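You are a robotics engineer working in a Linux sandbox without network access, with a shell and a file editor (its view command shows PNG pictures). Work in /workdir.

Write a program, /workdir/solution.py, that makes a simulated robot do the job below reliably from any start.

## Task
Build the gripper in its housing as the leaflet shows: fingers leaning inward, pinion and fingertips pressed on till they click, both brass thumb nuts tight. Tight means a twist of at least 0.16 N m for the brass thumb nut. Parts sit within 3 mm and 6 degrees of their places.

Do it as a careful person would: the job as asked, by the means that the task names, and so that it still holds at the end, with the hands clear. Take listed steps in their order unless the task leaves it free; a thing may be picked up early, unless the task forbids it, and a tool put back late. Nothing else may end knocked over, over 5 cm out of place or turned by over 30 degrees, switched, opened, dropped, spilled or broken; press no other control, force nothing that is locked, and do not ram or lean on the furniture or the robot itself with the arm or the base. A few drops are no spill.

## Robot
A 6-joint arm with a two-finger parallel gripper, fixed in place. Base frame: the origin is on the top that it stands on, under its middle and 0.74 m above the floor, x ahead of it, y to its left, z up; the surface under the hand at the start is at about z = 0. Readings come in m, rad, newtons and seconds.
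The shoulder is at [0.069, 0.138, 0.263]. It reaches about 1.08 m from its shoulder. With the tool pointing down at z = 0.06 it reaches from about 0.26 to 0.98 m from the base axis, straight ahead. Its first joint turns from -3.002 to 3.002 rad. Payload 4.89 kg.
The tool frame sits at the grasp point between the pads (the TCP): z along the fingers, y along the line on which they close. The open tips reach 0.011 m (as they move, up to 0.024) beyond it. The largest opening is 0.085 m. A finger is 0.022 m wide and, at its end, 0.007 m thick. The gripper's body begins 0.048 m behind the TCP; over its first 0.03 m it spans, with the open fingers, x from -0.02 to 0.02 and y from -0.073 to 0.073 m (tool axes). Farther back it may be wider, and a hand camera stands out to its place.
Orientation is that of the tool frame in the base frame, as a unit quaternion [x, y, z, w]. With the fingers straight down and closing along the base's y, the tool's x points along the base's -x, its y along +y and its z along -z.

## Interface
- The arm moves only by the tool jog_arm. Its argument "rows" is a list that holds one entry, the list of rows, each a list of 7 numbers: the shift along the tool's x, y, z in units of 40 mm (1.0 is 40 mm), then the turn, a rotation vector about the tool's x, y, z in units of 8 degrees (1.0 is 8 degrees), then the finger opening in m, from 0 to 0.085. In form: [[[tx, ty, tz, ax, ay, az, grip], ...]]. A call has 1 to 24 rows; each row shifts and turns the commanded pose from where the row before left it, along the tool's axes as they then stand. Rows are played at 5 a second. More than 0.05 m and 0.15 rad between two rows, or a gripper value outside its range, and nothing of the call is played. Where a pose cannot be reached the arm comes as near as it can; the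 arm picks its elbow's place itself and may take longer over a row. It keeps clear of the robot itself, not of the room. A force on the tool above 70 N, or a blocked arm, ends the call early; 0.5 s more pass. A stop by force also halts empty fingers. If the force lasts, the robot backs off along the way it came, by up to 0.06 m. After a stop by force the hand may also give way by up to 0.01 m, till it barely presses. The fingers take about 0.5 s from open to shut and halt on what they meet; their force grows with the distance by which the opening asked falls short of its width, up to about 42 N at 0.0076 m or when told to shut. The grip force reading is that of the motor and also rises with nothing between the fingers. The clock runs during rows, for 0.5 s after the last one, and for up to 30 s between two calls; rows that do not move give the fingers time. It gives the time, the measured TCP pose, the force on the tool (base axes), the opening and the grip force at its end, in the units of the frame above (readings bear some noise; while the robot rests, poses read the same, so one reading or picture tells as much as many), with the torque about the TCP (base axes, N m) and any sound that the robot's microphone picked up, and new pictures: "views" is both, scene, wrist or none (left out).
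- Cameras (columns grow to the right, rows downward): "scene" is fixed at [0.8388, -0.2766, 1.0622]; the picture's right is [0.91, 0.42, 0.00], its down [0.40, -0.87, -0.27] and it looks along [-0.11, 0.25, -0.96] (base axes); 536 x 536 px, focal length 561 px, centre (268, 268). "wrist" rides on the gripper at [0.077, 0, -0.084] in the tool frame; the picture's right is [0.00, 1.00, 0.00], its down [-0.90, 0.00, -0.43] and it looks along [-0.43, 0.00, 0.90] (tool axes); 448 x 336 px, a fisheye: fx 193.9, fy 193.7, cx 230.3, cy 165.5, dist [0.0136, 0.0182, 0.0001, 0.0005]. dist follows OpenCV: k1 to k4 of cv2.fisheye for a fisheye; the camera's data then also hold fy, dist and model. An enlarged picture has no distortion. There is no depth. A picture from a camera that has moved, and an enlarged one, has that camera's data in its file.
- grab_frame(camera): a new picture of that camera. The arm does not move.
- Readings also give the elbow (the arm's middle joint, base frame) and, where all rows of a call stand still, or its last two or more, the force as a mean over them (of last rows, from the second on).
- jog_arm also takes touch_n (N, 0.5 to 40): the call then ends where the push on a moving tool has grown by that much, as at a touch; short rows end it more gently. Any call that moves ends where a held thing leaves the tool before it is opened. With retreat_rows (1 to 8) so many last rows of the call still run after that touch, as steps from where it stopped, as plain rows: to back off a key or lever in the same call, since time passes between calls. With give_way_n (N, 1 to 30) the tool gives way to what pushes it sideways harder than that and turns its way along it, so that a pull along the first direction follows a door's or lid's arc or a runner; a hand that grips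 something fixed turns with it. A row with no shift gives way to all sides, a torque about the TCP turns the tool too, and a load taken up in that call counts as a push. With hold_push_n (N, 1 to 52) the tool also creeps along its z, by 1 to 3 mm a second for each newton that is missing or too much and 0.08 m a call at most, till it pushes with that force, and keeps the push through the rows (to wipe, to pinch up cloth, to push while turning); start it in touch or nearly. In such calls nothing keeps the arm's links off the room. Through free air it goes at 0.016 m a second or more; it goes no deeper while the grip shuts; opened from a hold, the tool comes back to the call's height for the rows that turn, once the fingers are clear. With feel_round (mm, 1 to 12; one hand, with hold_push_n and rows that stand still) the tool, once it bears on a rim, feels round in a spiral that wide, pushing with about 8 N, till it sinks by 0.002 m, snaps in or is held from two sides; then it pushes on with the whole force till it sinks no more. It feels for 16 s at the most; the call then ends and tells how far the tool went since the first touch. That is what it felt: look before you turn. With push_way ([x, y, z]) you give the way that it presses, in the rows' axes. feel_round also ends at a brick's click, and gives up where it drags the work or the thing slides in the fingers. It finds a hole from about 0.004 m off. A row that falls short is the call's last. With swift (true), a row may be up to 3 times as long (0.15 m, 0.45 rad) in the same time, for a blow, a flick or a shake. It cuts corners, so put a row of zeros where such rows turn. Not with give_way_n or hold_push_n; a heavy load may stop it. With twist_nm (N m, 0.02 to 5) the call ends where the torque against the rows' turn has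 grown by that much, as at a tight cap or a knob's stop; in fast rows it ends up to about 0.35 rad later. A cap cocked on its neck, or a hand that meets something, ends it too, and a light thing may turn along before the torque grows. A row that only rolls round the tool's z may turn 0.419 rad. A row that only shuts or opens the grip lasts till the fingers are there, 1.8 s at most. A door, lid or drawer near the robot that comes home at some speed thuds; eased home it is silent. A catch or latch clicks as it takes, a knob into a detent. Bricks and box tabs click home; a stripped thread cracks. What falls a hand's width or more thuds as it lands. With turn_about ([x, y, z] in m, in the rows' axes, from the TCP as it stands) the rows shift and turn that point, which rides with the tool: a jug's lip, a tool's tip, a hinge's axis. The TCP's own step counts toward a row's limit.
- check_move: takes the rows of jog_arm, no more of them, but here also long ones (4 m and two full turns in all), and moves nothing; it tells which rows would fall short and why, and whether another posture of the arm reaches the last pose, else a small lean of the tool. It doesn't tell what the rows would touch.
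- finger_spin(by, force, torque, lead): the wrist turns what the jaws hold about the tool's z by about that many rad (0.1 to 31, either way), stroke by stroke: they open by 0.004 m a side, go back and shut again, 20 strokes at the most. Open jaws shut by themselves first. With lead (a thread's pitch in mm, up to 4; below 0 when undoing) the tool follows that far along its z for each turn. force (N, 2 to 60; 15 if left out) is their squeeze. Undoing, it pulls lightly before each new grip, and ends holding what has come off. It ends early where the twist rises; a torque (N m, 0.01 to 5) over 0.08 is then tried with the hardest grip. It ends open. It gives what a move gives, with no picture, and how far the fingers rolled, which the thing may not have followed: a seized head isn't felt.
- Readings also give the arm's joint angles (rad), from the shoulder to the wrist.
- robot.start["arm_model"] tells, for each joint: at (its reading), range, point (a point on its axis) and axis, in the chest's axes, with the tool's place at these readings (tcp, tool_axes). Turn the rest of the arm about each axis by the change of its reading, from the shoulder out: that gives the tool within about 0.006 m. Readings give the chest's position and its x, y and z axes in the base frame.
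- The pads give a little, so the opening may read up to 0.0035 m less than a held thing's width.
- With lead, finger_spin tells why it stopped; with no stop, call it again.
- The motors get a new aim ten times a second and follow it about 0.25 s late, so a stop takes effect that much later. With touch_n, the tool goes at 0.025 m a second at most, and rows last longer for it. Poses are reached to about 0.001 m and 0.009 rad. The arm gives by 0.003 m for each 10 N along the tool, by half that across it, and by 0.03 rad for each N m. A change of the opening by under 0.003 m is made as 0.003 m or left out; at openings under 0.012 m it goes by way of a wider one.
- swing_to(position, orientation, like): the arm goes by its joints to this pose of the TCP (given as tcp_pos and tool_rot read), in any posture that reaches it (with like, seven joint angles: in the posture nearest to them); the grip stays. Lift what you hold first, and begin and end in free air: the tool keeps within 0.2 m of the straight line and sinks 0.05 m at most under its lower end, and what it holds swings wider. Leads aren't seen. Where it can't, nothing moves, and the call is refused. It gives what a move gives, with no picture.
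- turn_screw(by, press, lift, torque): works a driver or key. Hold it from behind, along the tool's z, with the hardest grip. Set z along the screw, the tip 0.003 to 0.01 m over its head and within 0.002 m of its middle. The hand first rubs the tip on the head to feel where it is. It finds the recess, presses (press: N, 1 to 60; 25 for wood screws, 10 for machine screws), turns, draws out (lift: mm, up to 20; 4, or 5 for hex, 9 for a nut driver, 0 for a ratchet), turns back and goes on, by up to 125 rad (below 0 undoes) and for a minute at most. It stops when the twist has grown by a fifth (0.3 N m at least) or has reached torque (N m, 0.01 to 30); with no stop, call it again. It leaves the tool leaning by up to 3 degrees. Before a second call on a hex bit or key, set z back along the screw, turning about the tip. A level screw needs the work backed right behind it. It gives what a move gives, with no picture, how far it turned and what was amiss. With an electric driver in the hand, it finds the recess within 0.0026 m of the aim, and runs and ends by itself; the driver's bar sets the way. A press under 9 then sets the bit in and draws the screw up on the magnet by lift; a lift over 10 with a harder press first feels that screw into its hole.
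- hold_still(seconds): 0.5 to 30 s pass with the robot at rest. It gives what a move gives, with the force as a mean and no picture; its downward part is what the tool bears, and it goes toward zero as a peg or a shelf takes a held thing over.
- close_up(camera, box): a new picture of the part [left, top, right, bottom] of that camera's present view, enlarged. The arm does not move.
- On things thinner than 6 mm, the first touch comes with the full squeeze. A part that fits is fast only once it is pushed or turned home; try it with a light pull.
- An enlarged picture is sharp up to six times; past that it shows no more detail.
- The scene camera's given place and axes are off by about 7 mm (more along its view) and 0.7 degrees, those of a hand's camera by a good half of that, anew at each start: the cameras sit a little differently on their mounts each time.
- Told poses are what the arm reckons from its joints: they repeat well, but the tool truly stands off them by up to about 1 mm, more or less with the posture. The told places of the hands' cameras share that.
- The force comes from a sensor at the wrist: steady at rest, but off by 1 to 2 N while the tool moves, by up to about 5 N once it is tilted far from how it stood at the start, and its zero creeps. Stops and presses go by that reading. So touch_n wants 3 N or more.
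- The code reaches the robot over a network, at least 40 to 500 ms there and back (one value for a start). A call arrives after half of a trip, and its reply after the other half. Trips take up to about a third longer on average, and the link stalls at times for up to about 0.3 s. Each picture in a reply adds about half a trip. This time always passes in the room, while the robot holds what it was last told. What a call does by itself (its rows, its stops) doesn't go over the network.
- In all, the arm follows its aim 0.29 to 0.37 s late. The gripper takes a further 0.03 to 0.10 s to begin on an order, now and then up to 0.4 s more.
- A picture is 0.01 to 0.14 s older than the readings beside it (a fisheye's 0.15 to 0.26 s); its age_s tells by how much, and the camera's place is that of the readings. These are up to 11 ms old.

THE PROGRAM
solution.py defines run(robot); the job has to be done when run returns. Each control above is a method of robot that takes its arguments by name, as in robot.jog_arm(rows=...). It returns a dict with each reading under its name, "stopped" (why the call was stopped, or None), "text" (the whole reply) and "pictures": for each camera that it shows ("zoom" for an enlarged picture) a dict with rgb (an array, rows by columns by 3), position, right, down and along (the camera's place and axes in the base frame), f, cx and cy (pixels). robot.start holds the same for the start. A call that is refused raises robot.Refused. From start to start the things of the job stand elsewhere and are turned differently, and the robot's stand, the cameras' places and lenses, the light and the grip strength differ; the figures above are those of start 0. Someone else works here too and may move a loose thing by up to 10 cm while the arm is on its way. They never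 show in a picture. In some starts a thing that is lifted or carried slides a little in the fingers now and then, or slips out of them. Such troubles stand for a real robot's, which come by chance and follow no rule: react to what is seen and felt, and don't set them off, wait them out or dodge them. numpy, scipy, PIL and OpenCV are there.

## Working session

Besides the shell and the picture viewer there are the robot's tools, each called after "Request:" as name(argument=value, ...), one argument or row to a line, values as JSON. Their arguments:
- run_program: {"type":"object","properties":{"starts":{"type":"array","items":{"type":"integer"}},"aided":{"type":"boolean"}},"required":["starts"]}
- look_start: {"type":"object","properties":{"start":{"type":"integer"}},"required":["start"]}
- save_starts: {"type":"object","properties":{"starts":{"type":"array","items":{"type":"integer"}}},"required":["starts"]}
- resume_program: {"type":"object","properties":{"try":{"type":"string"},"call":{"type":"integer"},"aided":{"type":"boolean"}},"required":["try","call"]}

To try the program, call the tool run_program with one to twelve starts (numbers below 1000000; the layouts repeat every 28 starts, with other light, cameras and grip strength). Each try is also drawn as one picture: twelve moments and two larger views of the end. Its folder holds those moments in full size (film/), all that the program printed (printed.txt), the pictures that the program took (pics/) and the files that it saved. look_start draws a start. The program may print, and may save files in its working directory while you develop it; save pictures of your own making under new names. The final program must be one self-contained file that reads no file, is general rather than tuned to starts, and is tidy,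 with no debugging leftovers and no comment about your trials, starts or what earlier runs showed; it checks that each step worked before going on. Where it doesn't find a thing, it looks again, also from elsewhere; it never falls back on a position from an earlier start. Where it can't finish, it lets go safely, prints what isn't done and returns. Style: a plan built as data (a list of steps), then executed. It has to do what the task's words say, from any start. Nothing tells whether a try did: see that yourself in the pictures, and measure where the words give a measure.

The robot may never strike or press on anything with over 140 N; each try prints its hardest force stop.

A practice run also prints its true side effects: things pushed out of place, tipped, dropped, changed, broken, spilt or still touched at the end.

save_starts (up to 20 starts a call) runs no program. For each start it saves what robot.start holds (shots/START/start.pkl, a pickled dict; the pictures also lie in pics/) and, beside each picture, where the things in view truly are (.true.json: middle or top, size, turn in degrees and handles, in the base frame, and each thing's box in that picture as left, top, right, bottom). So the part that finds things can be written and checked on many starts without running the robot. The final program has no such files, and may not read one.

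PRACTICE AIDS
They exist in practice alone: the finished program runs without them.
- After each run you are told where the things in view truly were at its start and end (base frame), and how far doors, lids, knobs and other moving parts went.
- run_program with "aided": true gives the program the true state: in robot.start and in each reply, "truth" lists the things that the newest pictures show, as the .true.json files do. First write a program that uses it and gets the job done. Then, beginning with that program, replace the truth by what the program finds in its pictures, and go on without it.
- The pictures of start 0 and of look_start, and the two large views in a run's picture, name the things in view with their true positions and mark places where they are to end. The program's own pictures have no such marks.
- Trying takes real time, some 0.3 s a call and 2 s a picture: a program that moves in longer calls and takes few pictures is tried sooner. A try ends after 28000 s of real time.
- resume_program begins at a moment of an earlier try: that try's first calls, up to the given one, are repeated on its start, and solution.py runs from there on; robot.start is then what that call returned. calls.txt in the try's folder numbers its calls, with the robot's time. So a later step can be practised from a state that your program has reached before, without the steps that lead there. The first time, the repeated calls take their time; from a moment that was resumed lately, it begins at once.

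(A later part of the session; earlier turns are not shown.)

Request:
run_program(
  starts=[150,151,152,153,154,155,156,157,158,159,160,161],
)

```text
start 150: the program ran to its end; ended at 1329 s after 475 calls; force stops 0; side effects: none; picture: runs/072_start150/film.png
truly, at the start (base frame, m): servo middle [0.573, -0.216, 0.022], turned 100.0 degrees; toothed rack middle [0.707, -0.465, 0.016], turned -150.0 degrees; gripper finger middle [0.533, -0.357, 0.032], turned -75.0 degrees; toothed rack middle [0.788, -0.575, 0.016], turned 139.0 degrees; gripper finger middle [0.438, -0.186, 0.032], turned -101.0 degrees; cover plate middle [0.727, -0.264, 0.009], turned -163.0 degrees; pinion middle [0.456, -0.304, 0.005], turned 21.0 degrees; fingertip middle [0.611, -0.129, 0.008], turned 173.0 degrees; fingertip middle [0.475, -0.439, 0.008], turned -6.0 degrees; brass thumb nut middle [0.612, -0.538, 0.007], turned 3.0 degrees; brass thumb nut middle [0.734, -0.641, 0.007], turned -2.0 degrees
truly, at the end (base frame, m): servo middle [0.672, -0.347, 0.054], turned -45.0 degrees; toothed rack middle [0.686, -0.346, 0.086], turned 135.0 degrees; gripper finger middle [0.63, -0.306, 0.11], turned -45.0 degrees; toothed rack middle [0.644, -0.334, 0.086], turned -45.0 degrees; gripper finger middle [0.701, -0.375, 0.11], turned 135.0 degrees; cover plate middle [0.665, -0.34, 0.089], turned 135.0 degrees; fingertip middle [0.696, -0.371, 0.146], turned 135.0 degrees; fingertip middle [0.634, -0.31, 0.146], turned 135.0 degrees; brass thumb nut middle [0.697, -0.307, 0.091], turned -23.0 degrees; brass thumb nut middle [0.632, -0.372, 0.091], turned -7.0 degrees; leaflet middle [0.837, -0.129, 0.133], turned -43.0 degrees; roller middle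 [0.856, -0.658, 0.008], turned -45.0 degrees; roller middle [0.904, -0.642, 0.008], turned -45.0 degrees; roller middle [0.887, -0.689, 0.008], turned -45.0 degrees
   SLID [-0.23 -0.07  3.51  0.   -0.66 -0.06] q 0.73 gap 40.2 pic 29
   SLID [-1.11  0.04  0.7  -0.   -4.23 -0.  ] q 0.87 gap 12.1 pic 71
Trouble: the cover plate did not come up.
Trouble: the arm stopped on its way: stopped in row 5: the held thing left the tool; the commanded pose is now the measured one.
   SLID [ 0.7   0.11  0.53  0.   -0.   -0.  ] q 0.67 gap 20.7 pic 132
 done 11

start 151: the program ran to its end; ended at 1397 s after 490 calls; force stops 0; side effects: none; picture: runs/072_start151/film.png
truly, at the start (base frame, m): servo middle [0.492, -0.311, 0.022], turned 112.0 degrees; toothed rack middle [0.438, -0.595, 0.016], turned 52.0 degrees; gripper finger middle [0.53, -0.273, 0.032], turned 69.0 degrees; toothed rack middle [0.895, -0.655, 0.016], turned -5.0 degrees; gripper finger middle [0.444, -0.266, 0.032], turned 17.0 degrees; cover plate middle [0.567, -0.688, 0.009], turned 34.0 degrees; pinion middle [0.607, -0.348, 0.005], turned -17.0 degrees; fingertip middle [0.532, -0.559, 0.008], turned -178.0 degrees; fingertip middle [0.283, -0.587, 0.008], turned 144.0 degrees; brass thumb nut middle [0.644, -0.599, 0.007], turned 115.0 degrees; brass thumb nut middle [0.513, -0.774, 0.007], turned -152.0 degrees; leaflet middle [0.74, -0.261, 0.133], turned -46.0 degrees
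truly, at the end (base frame, m): servo middle [0.601, -0.488, 0.054], turned -45.0 degrees; toothed rack middle [0.573, -0.474, 0.086], turned -45.0 degrees; gripper finger middle [0.629, -0.516, 0.11], turned 135.0 degrees; toothed rack middle [0.615, -0.488, 0.086], turned 136.0 degrees; gripper finger middle [0.559, -0.445, 0.11], turned -45.0 degrees; cover plate middle [0.594, -0.481, 0.089], turned 135.0 degrees; fingertip middle [0.625, -0.512, 0.146], turned 135.0 degrees; fingertip middle [0.563, -0.45, 0.146], turned 135.0 degrees; brass thumb nut middle [0.626, -0.448, 0.091], turned 109.0 degrees; brass thumb nut middle [0.561, -0.513, 0.091], turned -118.0 degrees; leaflet middle [0.74, -0.261, 0.133], turned -46.0 degrees; roller middle [0.785, -0.799, 0.008], turned -45.0 degrees; roller middle [0.833, -0.783, 0.008], turned -45.0 degrees; roller middle [0.817, -0.831, 0.008], turned -45.0 degrees
Trouble: the arm stopped on its way: stopped in row 13: the held thing left the tool; the commanded pose is now the measured one.
Trouble: the thumb nut did not come up.
 done 11
BUG NoneType: None

start 152: the program ran to its end; ended at 1113 s after 432 calls; force stops 0; side effects: none; picture: runs/072_start152/film.png
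truly, at the start (base frame, m): servo middle [0.611, 0.096, 0.022], turned -4.0 degrees; toothed rack middle [0.849, -0.021, 0.016], turned -29.0 degrees; gripper finger middle [0.532, -0.265, 0.032], turned -70.0 degrees; toothed rack middle [0.691, -0.259, 0.016], turned -168.0 degrees; gripper finger middle [0.564, -0.031, 0.032], turned 11.0 degrees; cover plate middle [0.874, -0.287, 0.009], turned -23.0 degrees; pinion middle [0.525, -0.17, 0.005], turned -84.0 degrees; fingertip middle [0.452, -0.154, 0.008], turned -37.0 degrees; fingertip middle [0.593, -0.16, 0.008], turned 13.0 degrees; brass thumb nut middle [0.952, -0.326, 0.007], turned 86.0 degrees; brass thumb nut middle [0.885, -0.102, 0.007], turned -11.0 degrees
truly, at the end (base frame, m): servo middle [0.77, -0.12, 0.054], turned 0.0 degrees; toothed rack middle [0.779, -0.11, 0.086], turned -180.0 degrees; gripper finger middle [0.809, -0.12, 0.11], turned -180.0 degrees; toothed rack middle [0.74, -0.131, 0.086], turned 0.0 degrees; gripper finger middle [0.71, -0.121, 0.11], turned 0.0 degrees; cover plate middle [0.76, -0.12, 0.089], turned 0.0 degrees; fingertip middle [0.803, -0.12, 0.146], turned -180.0 degrees; fingertip middle [0.716, -0.121, 0.145], turned -180.0 degrees; brass thumb nut middle [0.76, -0.166, 0.091], turned 73.0 degrees; brass thumb nut middle [0.76, -0.074, 0.091], turned -16.0 degrees; leaflet middle [0.877, 0.14, 0.133], turned 2.0 degrees; roller middle [1.12, -0.21, 0.008], turned 0.0 degrees; roller middle [1.143, -0.165, 0.008], turned 0.0 degrees; roller middle [1.165, -0.21, 0.008], turned 0.0 degrees
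   SLID [-0.43 -0.15 -0.69  0.   -0.   -0.15] q 0.88 gap 11.9 pic 73
 done 11

start 153: the program ran to its end; ended at 1205 s after 475 calls; force stops 0; side effects: none; picture: runs/072_start153/film.png
truly, at the start (base frame, m): servo middle [0.227, -0.516, 0.022], turned -122.0 degrees; toothed rack middle [0.431, -0.684, 0.016], turned -46.0 degrees; gripper finger middle [0.278, -0.581, 0.032], turned -123.0 degrees; toothed rack middle [0.562, -0.784, 0.016], turned 115.0 degrees; gripper finger middle [0.433, -0.415, 0.032], turned -126.0 degrees; cover plate middle [0.725, -0.673, 0.009], turned -84.0 degrees; pinion middle [0.295, -0.471, 0.005], turned -112.0 degrees; fingertip middle [0.374, -0.614, 0.008], turned 153.0 degrees; fingertip middle [0.49, -0.461, 0.008], turned -155.0 degrees; brass thumb nut middle [0.51, -0.64, 0.007], turned 154.0 degrees; brass thumb nut middle [0.577, -0.641, 0.007], turned 121.0 degrees; leaflet middle [0.608, -0.343, 0.133], turned -38.0 degrees
truly, at the end (base frame, m): servo middle [0.46, -0.558, 0.054], turned -45.0 degrees; toothed rack middle [0.431, -0.545, 0.086], turned -45.0 degrees; gripper finger middle [0.417, -0.517, 0.11], turned -45.0 degrees; toothed rack middle [0.474, -0.558, 0.086], turned 135.0 degrees; gripper finger middle [0.487, -0.586, 0.11], turned 135.0 degrees; cover plate middle [0.453, -0.552, 0.088], turned -45.0 degrees; fingertip middle [0.483, -0.582, 0.146], turned 135.0 degrees; fingertip middle [0.422, -0.521, 0.145], turned 135.0 degrees; brass thumb nut middle [0.42, -0.584, 0.091], turned 105.0 degrees; brass thumb nut middle [0.485, -0.519, 0.091], turned 99.0 degrees; leaflet middle [0.608, -0.343, 0.133], turned -38.0 degrees; roller middle [0.643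, -0.87, 0.008], turned -45.0 degrees; roller middle [0.692, -0.854, 0.008], turned -45.0 degrees; roller middle [0.675, -0.902, 0.008], turned -45.0 degrees
   SLID [-0.24  0.02  3.85  0.   -0.6  -0.01] q 0.82 gap 40.0 pic 29
   SLID [ 1.04  0.1   0.4  -0.    3.29 -0.08] q 0.79 gap 12.0 pic 55
Trouble: the rack is not where it was.
   SLID [-7.1  -0.04  8.   -0.   -6.08 -0.02] q 0.90 gap 18.1 pic 161
Trouble: the arm stopped on its way: stopped in row 4: the held thing left the tool; the commanded pose is now the measured one.
   SLID [-1.82  0.02  0.5  -0.   -0.11  0.01] q 0.90 gap 18.1 pic 198
 done 11

start 154: the program ran to its end; ended at 1187 s after 491 calls; force stops 0; side effects: none; picture: runs/072_start154/film.png
truly, at the start (base frame, m): servo middle [0.453, -0.167, 0.022], turned 167.0 degrees; toothed rack middle [0.542, -0.454, 0.016], turned -9.0 degrees; gripper finger middle [0.603, -0.244, 0.032], turned 55.0 degrees; toothed rack middle [0.751, -0.241, 0.016], turned -37.0 degrees; gripper finger middle [0.577, -0.387, 0.032], turned -75.0 degrees; cover plate middle [0.88, -0.387, 0.009], turned 81.0 degrees; pinion middle [0.55, -0.168, 0.005], turned 142.0 degrees; fingertip middle [0.59, -0.133, 0.008], turned -49.0 degrees; fingertip middle [0.506, -0.351, 0.008], turned 14.0 degrees; brass thumb nut middle [0.777, -0.635, 0.007], turned -76.0 degrees; brass thumb nut middle [0.779, -0.448, 0.007], turned -104.0 degrees; leaflet middle [0.892, -0.156, 0.133], turned -46.0 degrees
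truly, at the end (base frame, m): servo middle [0.671, -0.347, 0.054], turned -45.0 degrees; toothed rack middle [0.643, -0.334, 0.086], turned -45.0 degrees; gripper finger middle [0.7, -0.375, 0.11], turned 135.0 degrees; toothed rack middle [0.686, -0.346, 0.086], turned 135.0 degrees; gripper finger middle [0.63, -0.305, 0.11], turned -45.0 degrees; cover plate middle [0.664, -0.339, 0.089], turned 135.0 degrees; fingertip middle [0.634, -0.31, 0.146], turned 135.0 degrees; fingertip middle [0.696, -0.37, 0.146], turned 135.0 degrees; brass thumb nut middle [0.632, -0.372, 0.091], turned -92.0 degrees; brass thumb nut middle [0.697, -0.307, 0.091], turned -141.0 degrees; leaflet middle [0.892, -0.156, 0.133], turned -46.0 degrees; roller middle [0.856, -0.658, 0.008], turned -45.0 degrees; roller middle [0.904, -0.642, 0.008], turned -45.0 degrees; roller middle [0.887, -0.689, 0.008], turned -45.0 degrees
Trouble: the cover plate is not where it was.
   SLID [-0.8   0.04 -0.56 -0.    0.    0.  ] q 0.68 gap 20.9 pic 104
 done 11
BUG NoneType: None

start 155: the program ran to its end; ended at 1339 s after 503 calls; force stops 0; side effects: none; picture: runs/072_start155/film.png
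truly, at the start (base frame, m): servo middle [0.407, -0.304, 0.022], turned 47.0 degrees; toothed rack middle [0.491, -0.629, 0.016], turned 144.0 degrees; gripper finger middle [0.392, -0.385, 0.032], turned -146.0 degrees; toothed rack middle [0.592, -0.513, 0.016], turned -168.0 degrees; gripper finger middle [0.483, -0.536, 0.032], turned 143.0 degrees; cover plate middle [0.91, -0.504, 0.009], turned -126.0 degrees; pinion middle [0.545, -0.317, 0.005], turned 76.0 degrees; fingertip middle [0.474, -0.389, 0.008], turned -33.0 degrees; fingertip middle [0.708, -0.335, 0.008], turned -102.0 degrees; brass thumb nut middle [0.786, -0.467, 0.007], turned 59.0 degrees; brass thumb nut middle [0.777, -0.6, 0.007], turned -68.0 degrees
truly, at the end (base frame, m): servo middle [0.672, -0.417, 0.054], turned -45.0 degrees; toothed rack middle [0.686, -0.417, 0.086], turned 135.0 degrees; toothed rack middle [0.644, -0.403, 0.086], turned -45.0 degrees; gripper finger middle [0.7, -0.445, 0.11], turned 135.0 degrees; cover plate middle [0.664, -0.41, 0.089], turned -45.0 degrees; fingertip middle [0.696, -0.441, 0.146], turned 135.0 degrees; fingertip middle [0.635, -0.378, 0.146], turned 135.0 degrees; brass thumb nut middle [0.632, -0.443, 0.091], turned 44.0 degrees; brass thumb nut middle [0.697, -0.378, 0.091], turned -110.0 degrees; leaflet middle [0.799, -0.185, 0.133], turned -49.0 degrees; roller middle [0.856, -0.728, 0.008], turned -45.0 degrees; roller middle [0.904, -0.713, 0.008], turned -45.0 degrees
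   SLID [ 1.33  0.13 -0.01 -0.    0.29 -0.02] q 0.81 gap 40.0 pic 28
   SLID [ 0.82  0.21  0.59  0.    0.   -0.16] q 0.85 gap 39.2 pic 42
Trouble: the cover plate did not come up.
Trouble: the cover plate is not where it was.
   SLID [ 3.85 -0.05  4.76  0.    0.05  0.  ] q 0.56 gap 26.0 pic 102
   SLID [ 0.77  0.01  2.53 -0.    0.23 -0.  ] q 0.85 gap 20.8 pic 120
 done 11

start 156: the program ran to its end; ended at 1388 s after 503 calls; force stops 0; side effects: none; picture: runs/072_start156/film.png
truly, at the start (base frame, m): servo middle [0.099, 0.593, 0.022], turned -9.0 degrees; toothed rack middle [0.181, 0.845, 0.016], turned 38.0 degrees; gripper finger middle [0.173, 0.686, 0.032], turned -20.0 degrees; toothed rack middle [0.09, 0.505, 0.016], turned -76.0 degrees; gripper finger middle [0.351, 0.697, 0.032], turned -132.0 degrees; cover plate middle [0.323, 0.821, 0.009], turned -53.0 degrees; pinion middle [0.111, 0.65, 0.005], turned 174.0 degrees; fingertip middle [0.222, 0.457, 0.008], turned 49.0 degrees; fingertip middle [0.239, 0.937, 0.008], turned 139.0 degrees; brass thumb nut middle [0.197, 0.398, 0.007], turned 136.0 degrees; brass thumb nut middle [0.325, 0.486, 0.007], turned -69.0 degrees; roller middle [0.19, 0.28, 0.008], turned -90.0 degrees; roller middle [0.235, 0.257, 0.008], turned -90.0 degrees; roller middle [0.19, 0.235, 0.008], turned -90.0 degrees
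truly, at the end (base frame, m): toothed rack middle [0.29, 0.619, 0.086], turned 90.0 degrees; gripper finger middle [0.281, 0.69, 0.11], turned -90.0 degrees; toothed rack middle [0.27, 0.66, 0.086], turned -90.0 degrees; gripper finger middle [0.28, 0.589, 0.11], turned 90.0 degrees; cover plate middle [0.28, 0.64, 0.089], turned -90.0 degrees; fingertip middle [0.28, 0.596, 0.146], turned -90.0 degrees; fingertip middle [0.281, 0.684, 0.146], turned -90.0 degrees; brass thumb nut middle [0.234, 0.64, 0.091], turned 139.0 degrees; brass thumb nut middle [0.326, 0.64, 0.091], turned -88.0 degrees; leaflet middle [0.556, 0.589, 0.133], turned -88.0 degrees
Trouble: the arm stopped on its way: stopped in row 7: the held thing left the tool; the commanded pose is now the measured one.
Trouble: the arm stopped on its way: stopped in row 11: the held thing left the tool; the commanded pose is now the measured one.
Trouble: the fingers did not close on the thumb nut as they should.
   SLID [-1.64 -0.01  1.69 -0.    1.39  0.01] q 0.94 gap 19.2 pic 147
   SLID [-1.3  -0.03  1.12 -0.    1.6  -0.04] q 0.97 gap 18.9 pic 165
 done 11
BUG NoneType: None

start 157: the program ran to its end; ended at 1423 s after 520 calls; force stops 0; side effects: none; picture: runs/072_start157/film.png
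truly, at the start (base frame, m): servo middle [0.521, 0.216, 0.022], turned -93.0 degrees; toothed rack middle [0.631, 0.459, 0.016], turned -123.0 degrees; gripper finger middle [0.776, 0.456, 0.032], turned -48.0 degrees; toothed rack middle [0.53, 0.398, 0.016], turned 119.0 degrees; gripper finger middle [0.728, 0.297, 0.032], turned -130.0 degrees; cover plate middle [0.452, 0.111, 0.009], turned -42.0 degrees; pinion middle [0.674, 0.224, 0.005], turned -20.0 degrees; fingertip middle [0.938, 0.362, 0.008], turned 66.0 degrees; fingertip middle [0.811, 0.42, 0.008], turned -6.0 degrees; brass thumb nut middle [0.609, 0.201, 0.007], turned -129.0 degrees; brass thumb nut middle [0.549, 0.28, 0.007], turned 71.0 degrees
truly, at the end (base frame, m): servo middle [0.644, 0.318, 0.054], turned -135.0 degrees; toothed rack middle [0.645, 0.305, 0.086], turned 45.0 degrees; gripper finger middle [0.617, 0.291, 0.11], turned 45.0 degrees; toothed rack middle [0.658, 0.346, 0.086], turned -135.0 degrees; gripper finger middle [0.686, 0.361, 0.11], turned -135.0 degrees; cover plate middle [0.65, 0.325, 0.089], turned 45.0 degrees; fingertip middle [0.988, 0.278, 0.008], turned 63.0 degrees; fingertip middle [0.682, 0.356, 0.146], turned -135.0 degrees; brass thumb nut middle [0.618, 0.358, 0.091], turned -177.0 degrees; brass thumb nut middle [0.683, 0.293, 0.091], turned 22.0 degrees; leaflet middle [0.784, 0.088, 0.133], turned -135.0 degrees
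Trouble: the fingers did not close on the fingertip as they should.
Trouble: the hand cannot get at the fingertip.
Trouble: the hand cannot get at the fingertip.
Trouble: the hand cannot get at the fingertip.
Trouble: the hand cannot get at the fingertip.
Trouble: the hand cannot get at the fingertip.
Trouble: the hand cannot get at the fingertip.
Trouble: the hand cannot get at the fingertip.
Trouble: the hand cannot get at the fingertip.
Trouble: the hand cannot get at the fingertip.
Not done: second fingertip
 done 10
BUG NoneType: None

start 158: the program ran to its end; ended at 2103 s after 921 calls; force stops 0; side effects: none; picture: runs/072_start158/film.png
truly, at the start (base frame, m): servo middle [0.707, -0.436, 0.022], turned -98.0 degrees; toothed rack middle [0.616, -0.507, 0.016], turned 92.0 degrees; gripper finger middle [0.677, -0.174, 0.032], turned -75.0 degrees; toothed rack middle [0.788, -0.487, 0.016], turned 141.0 degrees; gripper finger middle [0.618, -0.241, 0.032], turned 24.0 degrees; cover plate middle [1.011, -0.418, 0.009], turned 19.0 degrees; pinion middle [0.469, -0.153, 0.005], turned -73.0 degrees; fingertip middle [0.809, -0.218, 0.008], turned -83.0 degrees; fingertip middle [0.523, -0.249, 0.008], turned 13.0 degrees; brass thumb nut middle [0.924, -0.548, 0.007], turned -143.0 degrees; brass thumb nut middle [0.624, -0.609, 0.007], turned -4.0 degrees
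truly, at the end (base frame, m): servo middle [0.743, -0.347, 0.054], turned -45.0 degrees; toothed rack middle [0.715, -0.334, 0.086], turned -45.0 degrees; gripper finger middle [0.77, -0.376, 0.11], turned 134.0 degrees; toothed rack middle [0.756, -0.347, 0.086], turned 134.0 degrees; gripper finger middle [0.701, -0.305, 0.11], turned -45.0 degrees; cover plate middle [0.735, -0.34, 0.089], turned -45.0 degrees; fingertip middle [0.629, -0.445, 0.012], turned 140.0 degrees; fingertip middle [0.705, -0.31, 0.146], turned 134.0 degrees; brass thumb nut middle [0.768, -0.307, 0.091], turned -157.0 degrees; brass thumb nut middle [0.703, -0.372, 0.091], turned -27.0 degrees
   SLID [ 0.7   0.15  0.49  0.    0.   -0.07] q 0.64 gap 39.9 pic 32
   SLID [-0.38  0.29 -0.88 -0.   -0.01  0.12] q 0.75 gap 11.9 pic 59
   SLID [-1.9   0.09  7.18  0.    3.51  0.01] q 0.80 gap 18.8 pic 151
Trouble: the second fingertip does not go in.
Trouble: the second fingertip does not go in.
Trouble: the second fingertip does not go in.
Trouble: the second fingertip does not go in.
Trouble: the second fingertip does not go in.
Trouble: the second fingertip does not go in.
Trouble: the second fingertip does not go in.
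Trouble: the second fingertip does not go in.
Trouble: the second fingertip does not go in.
Trouble: the second fingertip does not go in.
Not done: second fingertip
 done 10

start 159: the program ran to its end; ended at 1247 s after 450 calls; force stops 0; side effects: none; picture: runs/072_start159/film.png
truly, at the start (base frame, m): servo middle [0.463, -0.336, 0.022], turned -162.0 degrees; toothed rack middle [0.535, -0.491, 0.016], turned -94.0 degrees; gripper finger middle [0.563, -0.248, 0.032], turned 95.0 degrees; toothed rack middle [0.636, -0.535, 0.016], turned 143.0 degrees; gripper finger middle [0.657, -0.215, 0.032], turned -49.0 degrees; cover plate middle [0.768, -0.465, 0.009], turned 36.0 degrees; pinion middle [0.51, -0.173, 0.005], turned -111.0 degrees; fingertip middle [0.802, -0.354, 0.008], turned 31.0 degrees; fingertip middle [0.588, -0.428, 0.008], turned 156.0 degrees; brass thumb nut middle [0.782, -0.627, 0.007], turned -2.0 degrees; brass thumb nut middle [0.946, -0.513, 0.007], turned 27.0 degrees; leaflet middle [0.837, -0.126, 0.133], turned -49.0 degrees
truly, at the end (base frame, m): servo middle [0.672, -0.347, 0.054], turned -45.0 degrees; toothed rack middle [0.644, -0.334, 0.086], turned -45.0 degrees; gripper finger middle [0.699, -0.376, 0.11], turned 135.0 degrees; toothed rack middle [0.685, -0.347, 0.086], turned 135.0 degrees; gripper finger middle [0.63, -0.305, 0.11], turned -45.0 degrees; cover plate middle [0.665, -0.34, 0.089], turned -45.0 degrees; fingertip middle [0.634, -0.31, 0.146], turned 135.0 degrees; fingertip middle [0.695, -0.371, 0.146], turned 135.0 degrees; brass thumb nut middle [0.632, -0.372, 0.091], turned -1.0 degrees; brass thumb nut middle [0.697, -0.307, 0.091], turned 23.0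 degrees; leaflet middle [0.837, -0.126, 0.133], turned -49.0 degrees; roller middle [0.856, -0.658, 0.008], turned -45.0 degrees; roller middle [0.904, -0.642, 0.008], turned -45.0 degrees; roller middle [0.887, -0.689, 0.008], turned -45.0 degrees
   SLID [ 0.89 -0.11  0.22  0.    0.   -0.16] q 0.79 gap 12.1 pic 68
Trouble: the arm stopped on its way: stopped in row 9: the held thing left the tool; the commanded pose is now the measured one.
 done 11

start 160: the program ran to its end; ended at 1108 s after 482 calls; force stops 0; side effects: none; picture: runs/072_start160/film.png
truly, at the start (base frame, m): servo middle [0.723, -0.178, 0.022], turned -95.0 degrees; toothed rack middle [0.497, -0.463, 0.016], turned 167.0 degrees; gripper finger middle [0.599, -0.422, 0.032], turned -62.0 degrees; toothed rack middle [0.78, -0.46, 0.016], turned 81.0 degrees; gripper finger middle [0.5, -0.23, 0.032], turned -70.0 degrees; cover plate middle [0.94, -0.534, 0.009], turned 177.0 degrees; pinion middle [0.489, -0.1, 0.005], turned 170.0 degrees; fingertip middle [0.947, -0.368, 0.008], turned -57.0 degrees; fingertip middle [0.605, -0.219, 0.008], turned -122.0 degrees; brass thumb nut middle [0.835, -0.355, 0.007], turned 19.0 degrees; brass thumb nut middle [0.749, -0.65, 0.007], turned -98.0 degrees
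truly, at the end (base frame, m): servo middle [0.742, -0.347, 0.054], turned -45.0 degrees; toothed rack middle [0.757, -0.346, 0.086], turned 135.0 degrees; gripper finger middle [0.77, -0.375, 0.11], turned 135.0 degrees; toothed rack middle [0.714, -0.334, 0.086], turned -45.0 degrees; gripper finger middle [0.701, -0.306, 0.11], turned -45.0 degrees; cover plate middle [0.735, -0.339, 0.089], turned 135.0 degrees; fingertip middle [0.705, -0.31, 0.146], turned 135.0 degrees; fingertip middle [0.765, -0.37, 0.146], turned 135.0 degrees; brass thumb nut middle [0.703, -0.372, 0.091], turned -45.0 degrees; brass thumb nut middle [0.768, -0.307, 0.091], turned -117.0 degrees; leaflet middle [0.895, -0.125, 0.133], turned -46.0 degrees; roller middle [0.926, -0.658, 0.008], turned -45.0 degrees; roller middle [0.974, -0.642, 0.008], turned -45.0 degrees; roller middle [0.958, -0.689, 0.008], turned -45.0 degrees
   SLID [-0.76  0.03 -0.54 -0.   -0.    0.  ] q 0.64 gap 20.7 pic 118
 done 11

start 161: the program ran to its end; ended at 1231 s after 447 calls; force stops 0; side effects: none; picture: runs/072_start161/film.png
truly, at the start (base frame, m): servo middle [0.054, 0.711, 0.022], turned -69.0 degrees; toothed rack middle [0.337, 0.377, 0.016], turned 40.0 degrees; gripper finger middle [0.12, 0.766, 0.032], turned -142.0 degrees; toothed rack middle [0.343, 0.647, 0.016], turned 99.0 degrees; gripper finger middle [0.127, 0.56, 0.032], turned -63.0 degrees; cover plate middle [0.224, 0.53, 0.009], turned -117.0 degrees; pinion middle [0.028, 0.557, 0.005], turned -48.0 degrees; fingertip middle [0.18, 0.609, 0.008], turned -83.0 degrees; fingertip middle [0.365, 0.791, 0.008], turned -133.0 degrees; brass thumb nut middle [-0.017, 0.459, 0.007], turned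 36.0 degrees; brass thumb nut middle [0.155, 0.658, 0.007], turned -5.0 degrees; leaflet middle [0.494, 0.07, 0.133], turned -90.0 degrees; lobed disc middle [0.28, 0.25, 0.01], turned -78.0 degrees; roller middle [0.185, 0.262, 0.008], turned -90.0 degrees; roller middle [0.185, 0.307, 0.008], turned -90.0 degrees; roller middle [0.185, 0.217, 0.008], turned -90.0 degrees
truly, at the end (base frame, m): servo middle [0.23, 0.68, 0.054], turned -90.0 degrees; toothed rack middle [0.22, 0.71, 0.086], turned -89.0 degrees; gripper finger middle [0.23, 0.641, 0.11], turned 90.0 degrees; toothed rack middle [0.24, 0.671, 0.086], turned 90.0 degrees; gripper finger middle [0.23, 0.74, 0.11], turned -90.0 degrees; cover plate middle [0.23, 0.69, 0.089], turned -90.0 degrees; fingertip middle [0.23, 0.734, 0.146], turned -90.0 degrees; fingertip middle [0.23, 0.647, 0.146], turned -90.0 degrees; brass thumb nut middle [0.184, 0.69, 0.091], turned -13.0 degrees; brass thumb nut middle [0.276, 0.69, 0.091], turned 22.0 degrees; leaflet middle [0.507, 0.686, 0.133], turned -87.0 degrees
   SLID [-0.99 -0.28 -0.73  0.    0.01 -0.03] q 0.78 gap 40.2 pic 28
   SLID [-0.77 -0.23 -0.59 -0.    0.   -0.  ] q 0.66 gap 20.7 pic 103
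 done 11
```

```bash
cd /workdir; grep -n -i "leant\|blocked\|fell short" runs/072_*/full.txt | head; tail -40 runs/072_start157/full.txt; cat src/65_grips.py
```

```text
   inspect fingertip q 0.75 -> 0.88 [628. 474.   8.] up -0.00 pic 172
   took w19 tilt 35 [-0.69 -0.   -0.25 -0.   -0.    0.  ] q 0.74 gap 18.5 pic 174
   #417 jog_arm {'touch_n': 3} | stopped in row 7: the force on the tool changed by as much as was asked | {} z 27.8 F [-1.1, 0.8, 3.5] gap 18.5
   inspect fingertip q 0.63 -> 0.90 [608. 495.  11.] up 1.00 pic 178
   took w19 tilt 0 [-0.18  0.01  0.18 -0.   -0.    0.05] q 0.90 gap 18.5 pic 180
   lined [ 0.37  0.09 11.42  0.01 -0.15  0.2 ] seen [ 0.48 -0.33  0.09] pic 185
   #438 jog_arm {'touch_n': 4} | stopped in row 6: the force on the tool changed by as much as was asked | {} z 172.6 F [-1.1, 0.3, 1.1] gap 18.7
   #439 jog_arm {'hold_push_n': 12} | None | {'mean force': [-1.93, -0.65, 7.44]} z 170.3 F [-2.3, -1.0, 9.6] gap 18.7
   #440 jog_arm {'hold_push_n': 2} | None | {'mean force': [-1.29, -0.02, 3.88]} z 170.4 F [-1.1, 0.1, 2.3] gap 18.7
   entered [ 0.41 -0.75  4.26  0.07 -0.2   0.2 ]
   #441 jog_arm {'hold_push_n': 10} | None | {'mean force': [-1.69, -0.61, 7.81]} z 170.2 F [-1.7, -0.9, 9.6] gap 18.7
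   #442 jog_arm {'hold_push_n': 14} | None | {'mean force': [-1.57, -0.32, 8.46], 'heard': 'snap'} z 166.0 F [-1.3, -0.7, 6.9] gap 18.7
   #443 jog_arm {'hold_push_n': 2} | None | {'mean force': [-1.33, 0.07, 3.74]} z 166.2 F [-1.1, 0.4, 2.8] gap 18.7
   pressed True [-0.16 -0.7  -0.14]
   measured [ 0.84 -0.28  1.39  0.03 -0.29  0.35] q 0.77 pic 189
The first fingertip is in.
== second fingertip call 451 t 1193.6 cpu 210
   OFF None 3.3 mm 0.7 deg 13 2 {} at [0.91 0.39 0.11] call 452
   inspect fingertip q 0.71 -> 0.89 [937. 363.   8.] up -0.00 pic 191
Trouble: the fingers did not close on the fingertip as they should.
   inspect fingertip q 0.00 -> None pic 194
   inspect fingertip q 0.73 -> 0.88 [988. 278.   8.] up -0.00 pic 196
Trouble: the hand cannot get at the fingertip.
   inspect fingertip q 0.73 -> 0.85 [988. 278.   8.] up -0.00 pic 198
Trouble: the hand cannot get at the fingertip.
   inspect fingertip q 0.74 -> 0.85 [988. 278.   8.] up -0.00 pic 200
Trouble: the hand cannot get at the fingertip.
   inspect fingertip q 0.71 -> 0.84 [988. 278.   8.] up -0.00 pic 202
Trouble: the hand cannot get at the fingertip.
   inspect fingertip q 0.73 -> 0.88 [988. 278.   8.] up -0.00 pic 204
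Trouble: the hand cannot get at the fingertip.
   inspect fingertip q 0.72 -> 0.83 [988. 278.   8.] up -0.00 pic 206
Trouble: the hand cannot get at the fingertip.
   inspect fingertip q 0.72 -> 0.84 [988. 278.   8.] up -0.00 pic 208
Trouble: the hand cannot get at the fingertip.
   inspect fingertip q 0.74 -> 0.85 [988. 278.   8.] up -0.00 pic 210
Trouble: the hand cannot get at the fingertip.
   inspect fingertip q 0.74 -> 0.84 [988. 278.   8.] up -0.00 pic 212
Trouble: the hand cannot get at the fingertip.
Not done: second fingertip
# ---------------------------------------------------------------- choosing grips

BITES = np.array([6, 4.5, 2.5, 1]) * MM         # how far past a grip's centre the fingers may end
NIPS = np.array([-1.5, -4, -6.5]) * MM          # or, in a tight spot, before it
OFFSETS = np.array([0, 3, -3, 6, -6]) * MM      # and how far off their middle it may lie
TILTS = np.array([0, 15, -15, 25, -25, 35, -35, 45, -45, 55, -55, 65, -65]) * DEG
HEADINGS = np.arange(0, 360, 20) * DEG
LEANINGS = np.arange(-65, 66, 5) * DEG
LEANING_TOOLS = np.array([frame(turn=(np.pi + lean) * EY) for lean in LEANINGS])
STAGES = [(x, y, 0) for x in np.arange(-0.33, 0.34, 0.03) for y in np.arange(-0.3, 0.04, 0.03)]
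DETOUR = 5                                      # the cost of having to take a part once more
SKIM = 5 * MM                                   # the fingers pass this high over a part to be dragged
LEAST_GAP = 1.2 * MM


@dataclass
class Grip:
    """A way to hold a part; the hold is the part's pose in the tool frame."""

    hold: np.ndarray
    width: float
    wide: float     # the opening with which the hand comes down over the part
    cost: float

    def tool_for(self, pose):
        return pose @ inv(self.hold)

    @property
    def loose(self):
        return self.width + 5 * MM


def grips_on(thing, table, bites=BITES, direct=False):
    """The grips on a part as it lies that are in the arm's reach and keep the hand off the table."""
    kind = thing.kind
    places = [*kind.grips] if direct else [*kind.grips, *kind.spare_grips]
    twins = kind.twins[:kind.fold // 2 or 1:kind.fold // 16 + 1 - direct * (kind.fold > 16)]
    shifts = list(product(OFFSETS[:1] if direct else OFFSETS, bites))
    for (rank, (centre, axis, width)), twin in product(enumerate(places), twins):
        pose, width = thing.pose @ twin, width * MM
        closing, centre = pose[:3, :3] @ axis, apply(pose, np.multiply(centre, MM))
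        if abs(closing[2]) > 0.45:
            continue
        for tilt, side in product(TILTS[:1] if direct else TILTS, (closing, -closing)):
            along = apply(frame(turn=tilt * closing), unit(closing * closing[2] - EZ))
            tool = axes_frame(cross(side, along), side, along, centre - finger_reach(width) * along)
            if arm_points(tool) is None:
                continue
            height = lowest_of(hand_solid(round(width / MM)), tool, DOUBT) - table
            cost = 0.3 * min(rank, 3) + abs(tilt) + 2 * tilt ** 2 + 3 * abs(closing[2]) + 0.04 * roll_of(tool) ** 2
            for offset, bite in shifts:
                if height + tool[2, :3] @ (offset, 0, bite) > LEAST_GAP + 0.5 * MM:
                    hold = inv(tool @ frame((offset, 0, bite))) @ thing.pose
                    risk = 40 * abs(offset) - 70 * bite
                    if kind.fold > 2:   # a round part squeezes out of the pads' corners
                        risk += 400 * max(0, abs(offset) - bite - 2 * MM)
                    for spare in (11 * MM, 6 * MM):
                        yield Grip(hold, width, width + spare, cost + risk - 100 * spare)


def can_take(thing, grip, room):
    """Whether the hand can come down round the part without touching it or anything else."""
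    tool = grip.tool_for(thing.pose)
    if room.bars(tool):
        return False
    x, y, z = apply(grip.hold, thing.kind.shape.cloud).T
    between_pads = y[(abs(x) < 10 * MM) & (z < finger_reach(grip.width) - 0.5 * MM)]
    if min(between_pads.max(initial=0), -between_pads.min(initial=0)) < grip.width / 2 - 1.5 * MM:
        return False
    beside = apply(inv(tool), room.points[room.tree.query_ball_point(tool[:3, 3], 0.025 + grip.wide / 2)])
    if hand_solid(round(grip.wide / MM)).distance(beside).min(initial=1) < LEAST_GAP + room.margin:
        return False
    for height, opening in ((0, grip.loose), (0.01, grip.wide), (0.025, grip.wide)):
        cloud = apply(inv(raised(tool, height)) @ thing.pose, thing.kind.shape.cloud)
        if hand_solid(round(opening / MM)).distance(cloud).min() < MM:
            return False
    return room.clear_down_to(tool, [grip.wide]) >= LEAST_GAP


def elbow_room(room, tool, opening):
    """A reward for free space round the hand."""
    return min(room.gap_to(hand_solid(round(opening / MM)), tool), 8 * MM) / (8 * MM)


def best_seat(kind, grip, seat, room):
    """(Cost, pose) for the best of the like poses in which this grip can put the part on its seat."""
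    options, room = [], room.with_margin(0)
    for twin in kind.twins[::kind.fold // 32 + 1]:
        tool = grip.tool_for(seat @ twin)
        if tool[2, 2] < -0.98 and room.clear_down_to(tool, [grip.loose]) > LEAST_GAP / 2:
            options.append((0.04 * roll_of(tool) ** 2 - elbow_room(room, tool, grip.loose), seat @ twin))
    return min(options, key=lambda option: option[0], default=None)


def direct_grip(thing, seat, room):
    """The best grip from straight above that takes a part from where it lies to its seat, or None."""
    if not thing.upright:
        return None
    options = []
    for grip in sorted(grips_on(thing, room.table, BITES[:3], direct=True), key=lambda grip: grip.cost):
        seating = can_take(thing, grip, room) and best_seat(thing.kind, grip, seat, room)
        if seating:
            options.append((grip.cost + seating[0] - elbow_room(room, grip.tool_for(thing.pose), grip.wide), grip))
        if len(options) == 6:
            break
    return min(options, key=lambda option: option[0], default=(0, None))[1]


def free_spots(room, near, radius):
    """A few spots on the table with room round them, in easy reach and near a point, but not at it."""
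    spots = apply(room.housing, STAGES)
    free = np.min([room.tree.query(spots + height * EZ)[0] for height in (0.01, 0.06)], axis=0) - radius
    reach = norm((spots - SHOULDER)[:, :2], axis=1)
    costs = norm(spots - near, axis=1) + 2 * np.maximum(abs(reach - 0.62), 0.12) - 5 * np.minimum(free, 0.07)
    costs[(free < 0.015) | (norm((spots - near)[:, :2], axis=1) < 0.025)] = np.inf
    for tool in room.barred:
        costs[norm((spots - tool[:3, 3])[:, :2], axis=1) < 0.06] = np.inf
    chosen = []
    while len(chosen) < 5 and np.isfinite(costs.min()):
        chosen.append(spots[costs.argmin()])
        costs[norm(spots - chosen[-1], axis=1) < 0.07] = np.inf
    return chosen


@dataclass
class WayDown:
    """A way to set a held part on the table, at the origin. Let go, it may still tip over into its rest."""

    pose: np.ndarray
    rest: int
    tipping: np.ndarray
    cost: float

    def at(self, spot, yaw):
        turn = frame(spot, yaw * EZ)
        return replace(self, pose=turn @ self.pose, tipping=turn[:3, :3] @ self.tipping)

    def outcome(self, kind):
        """The part as it will lie."""
        middle = apply(self.pose, kind.shape.middle)
        below = np.r_[middle[:2], apply(self.pose, kind.outmost)[:, 2].min()]
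        return Thing(kind, frame(below) @ kind.on_table(frame(turn=self.tipping) @ self.pose))


def ways_down(kind, grip):
    """(Cost, pose, rest, up) for each way in which this grip can set a part down with the fingers side by side."""
    poses = LEANING_TOOLS @ grip.hold
    heights = lowest_of(hand_solid(round(grip.width / MM)), LEANING_TOOLS, DOUBT) - lowest_of(kind.shape, poses)
    for lean, pose in compress(zip(LEANINGS, poses), heights > LEAST_GAP + 0.3 * MM):
        fall = kind.tips_into(tuple(pose[2, :3].round(3)))
        if fall:
            yield 3 * lean ** 2 + 10 * np.arccos(min(1, pose[2, :3] @ fall[1])), pose, *fall


@lru_cache
def efforts(kind):
    """For each rest, the least cost of standing the part upright from there, on a bare table."""
    bare, count = Room(frame((0.6, 0.3, 0)), []), len(kind.rests)
    costs = np.full((count, count), 99.0)
    for rest in range(1, count):
        thing = Thing(kind, frame((0.6, 0, 0)) @ kind.rests[rest])
        for grip in sorted(grips_on(thing, 0), key=lambda grip: grip.cost):
            for cost, _, reached, _ in ways_down(kind, grip):
                if DETOUR + grip.cost + cost < costs[rest, reached] - 0.1 and can_take(thing, grip, bare):
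                    costs[rest, reached] = DETOUR + grip.cost + cost
    least = np.r_[0, costs[1:, 0]]
    for _ in range(count):
        least = np.minimum(least, (costs + least).min(1))
    return least


def best_way_down(kind, grip):
    """The way down for this grip that leaves the least to do till the part is upright, or None."""
    ways = [(cost + efforts(kind)[rest], pose, rest, up) for cost, pose, rest, up in ways_down(kind, grip)]
    if not ways:
        return None
    cost, pose, rest, up = min(ways, key=lambda way: way[0])
    return WayDown(kind.on_table(pose), rest, swing(pose[:3, :3] @ up, EZ), cost)


def moves_from(thing, table, bites=BITES):
    """The pairs of a grip on a part and its way down, the cheapest first."""
    moves = [(grip, way) for grip in grips_on(thing, table, bites) if (way := best_way_down(thing.kind, grip))]
    return sorted(moves, key=lambda move: move[0].cost + move[1].cost)


def places_for(way, grip, spots, room):
    """The way down, moved onto these spots and turned wherever the hand has room; the easiest come first."""
    for spot in spots:
        ways = [way.at(spot, yaw) for yaw in HEADINGS]
        tools = [grip.tool_for(way.pose) for way in ways]
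        costs = [0.1 * roll_of(tool) ** 2 - tool[:3, 2] @ unit((spot - SHOULDER) * (1, 1, 0)) for tool in tools]
        for i in np.argsort(costs):
            if room.clear_down_to(tools[i], [grip.width, grip.wide]) > LEAST_GAP:
                yield ways[i]


def is_handy(kind, way, seat, room):
    """Whether a part that is set down so can go on to its seat or, if it lies, be turned as on a bare table."""
    thing = way.outcome(kind)
    if thing.upright:
        return direct_grip(thing, seat, room) is not None
    return any(can_take(thing, grip, room) for grip, onward in moves_from(thing, room.table)
               if DETOUR + grip.cost + onward.cost < efforts(kind)[way.rest] + 0.6)


def relay(thing, seat, room, bites):
    """A (grip, way down) that takes a part to a better place on the table, upright if it can be; or None."""
    kind = thing.kind
    spots = free_spots(room, thing.middle, kind.shape.radius)

    def cost(move):
        return move[0].cost + move[1].cost - elbow_room(room, move[0].tool_for(thing.pose), move[0].wide)

    possible = (move for move in moves_from(thing, room.table, bites) if can_take(thing, move[0], room))
    for batch in islice(batched(possible, 40), 10):
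        for grip, way in sorted(batch, key=cost)[:4]:
            for placed in islice(places_for(way, grip, spots, room), 24):
                if is_handy(kind, placed, seat, room):
                    return grip, placed
    return None


def next_move(thing, seat, room):
    """The grip for a part and, if it cannot go straight to its seat, the way to set it down again; or no grip."""
    for margin, bites in ((1.6, BITES), (0.6, BITES), (0.6, NIPS), (0, BITES), (0, NIPS)):
        wary = room.with_margin(margin * MM)
        grip = direct_grip(thing, seat, wary)
        move = (grip, None) if grip else relay(thing, seat, wary, bites)
        if move:
            return move
    return None, None


def slides_for(thing, room):
    """The ways (lists of shifts) to slide a part over the table; those that end most in the open come first."""
    shape, least = thing.kind.shape, min(room.gap_to(*thing.body), 2 * MM) - 0.5 * MM
    slides = [[frame(apply(spin(heading), length * EX)) for length in np.linspace(0, 0.05, 6)] for heading in HEADINGS]
    slides = [slide for slide in slides if all(room.gap_to(shape, shift @ thing.pose) > least for shift in slide)]
    return sorted(slides, key=lambda slide: -room.tree.query(apply(slide[-1] @ thing.pose, shape.cloud))[0].min())


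def way_to_drag(thing, room):
    """For a part that cannot be gripped: a pose with the shut fingers on it, and the shift that draws it clear."""
    shape = thing.kind.shape
    points = apply(thing.pose, shape.cloud)
    points = points[np.argsort(-points[:, 2])]
    tops = points[np.unique(np.round(points[:, :2] / (shape.radius / 3)), axis=0, return_index=True)[1]]
    tops = tops[np.argsort(norm((tops - apply(thing.pose, shape.mass_centre))[:, :2], axis=1))]

    def off_part(tool):
        return hand_solid(0).distance(apply(inv(tool), points)).min()

    def is_free(tool):
        over = raised(tool, SKIM)
        return off_part(over) > MM and all(room.clearance(pose, 0) > LEAST_GAP for pose in (tool, over))

    slides = slides_for(thing, room)[:6] if room.height_of(*thing.body) < 3 * MM else []
    for top, tilt, heading in product(tops if slides else [], TILTS, HEADINGS):
        lowest_edge = (-9.5 * MM * np.sign(tilt), 0, finger_reach(0))
        tool = frame(top, heading * EZ) @ frame(turn=(np.pi + tilt) * EY) @ inv(frame(lowest_edge))
        if off_part(tool) > -1.5 * MM and not room.bars(tool) and is_free(tool):
            for slide in slides:
                if all(is_free(shift @ tool) for shift in slide) and room.clear_down_to(slide[-1] @ tool, [0]) > MM:
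                    return tool, slide[-1]
    raise Trouble(f"the hand cannot get at the {thing.kind.name}")
```

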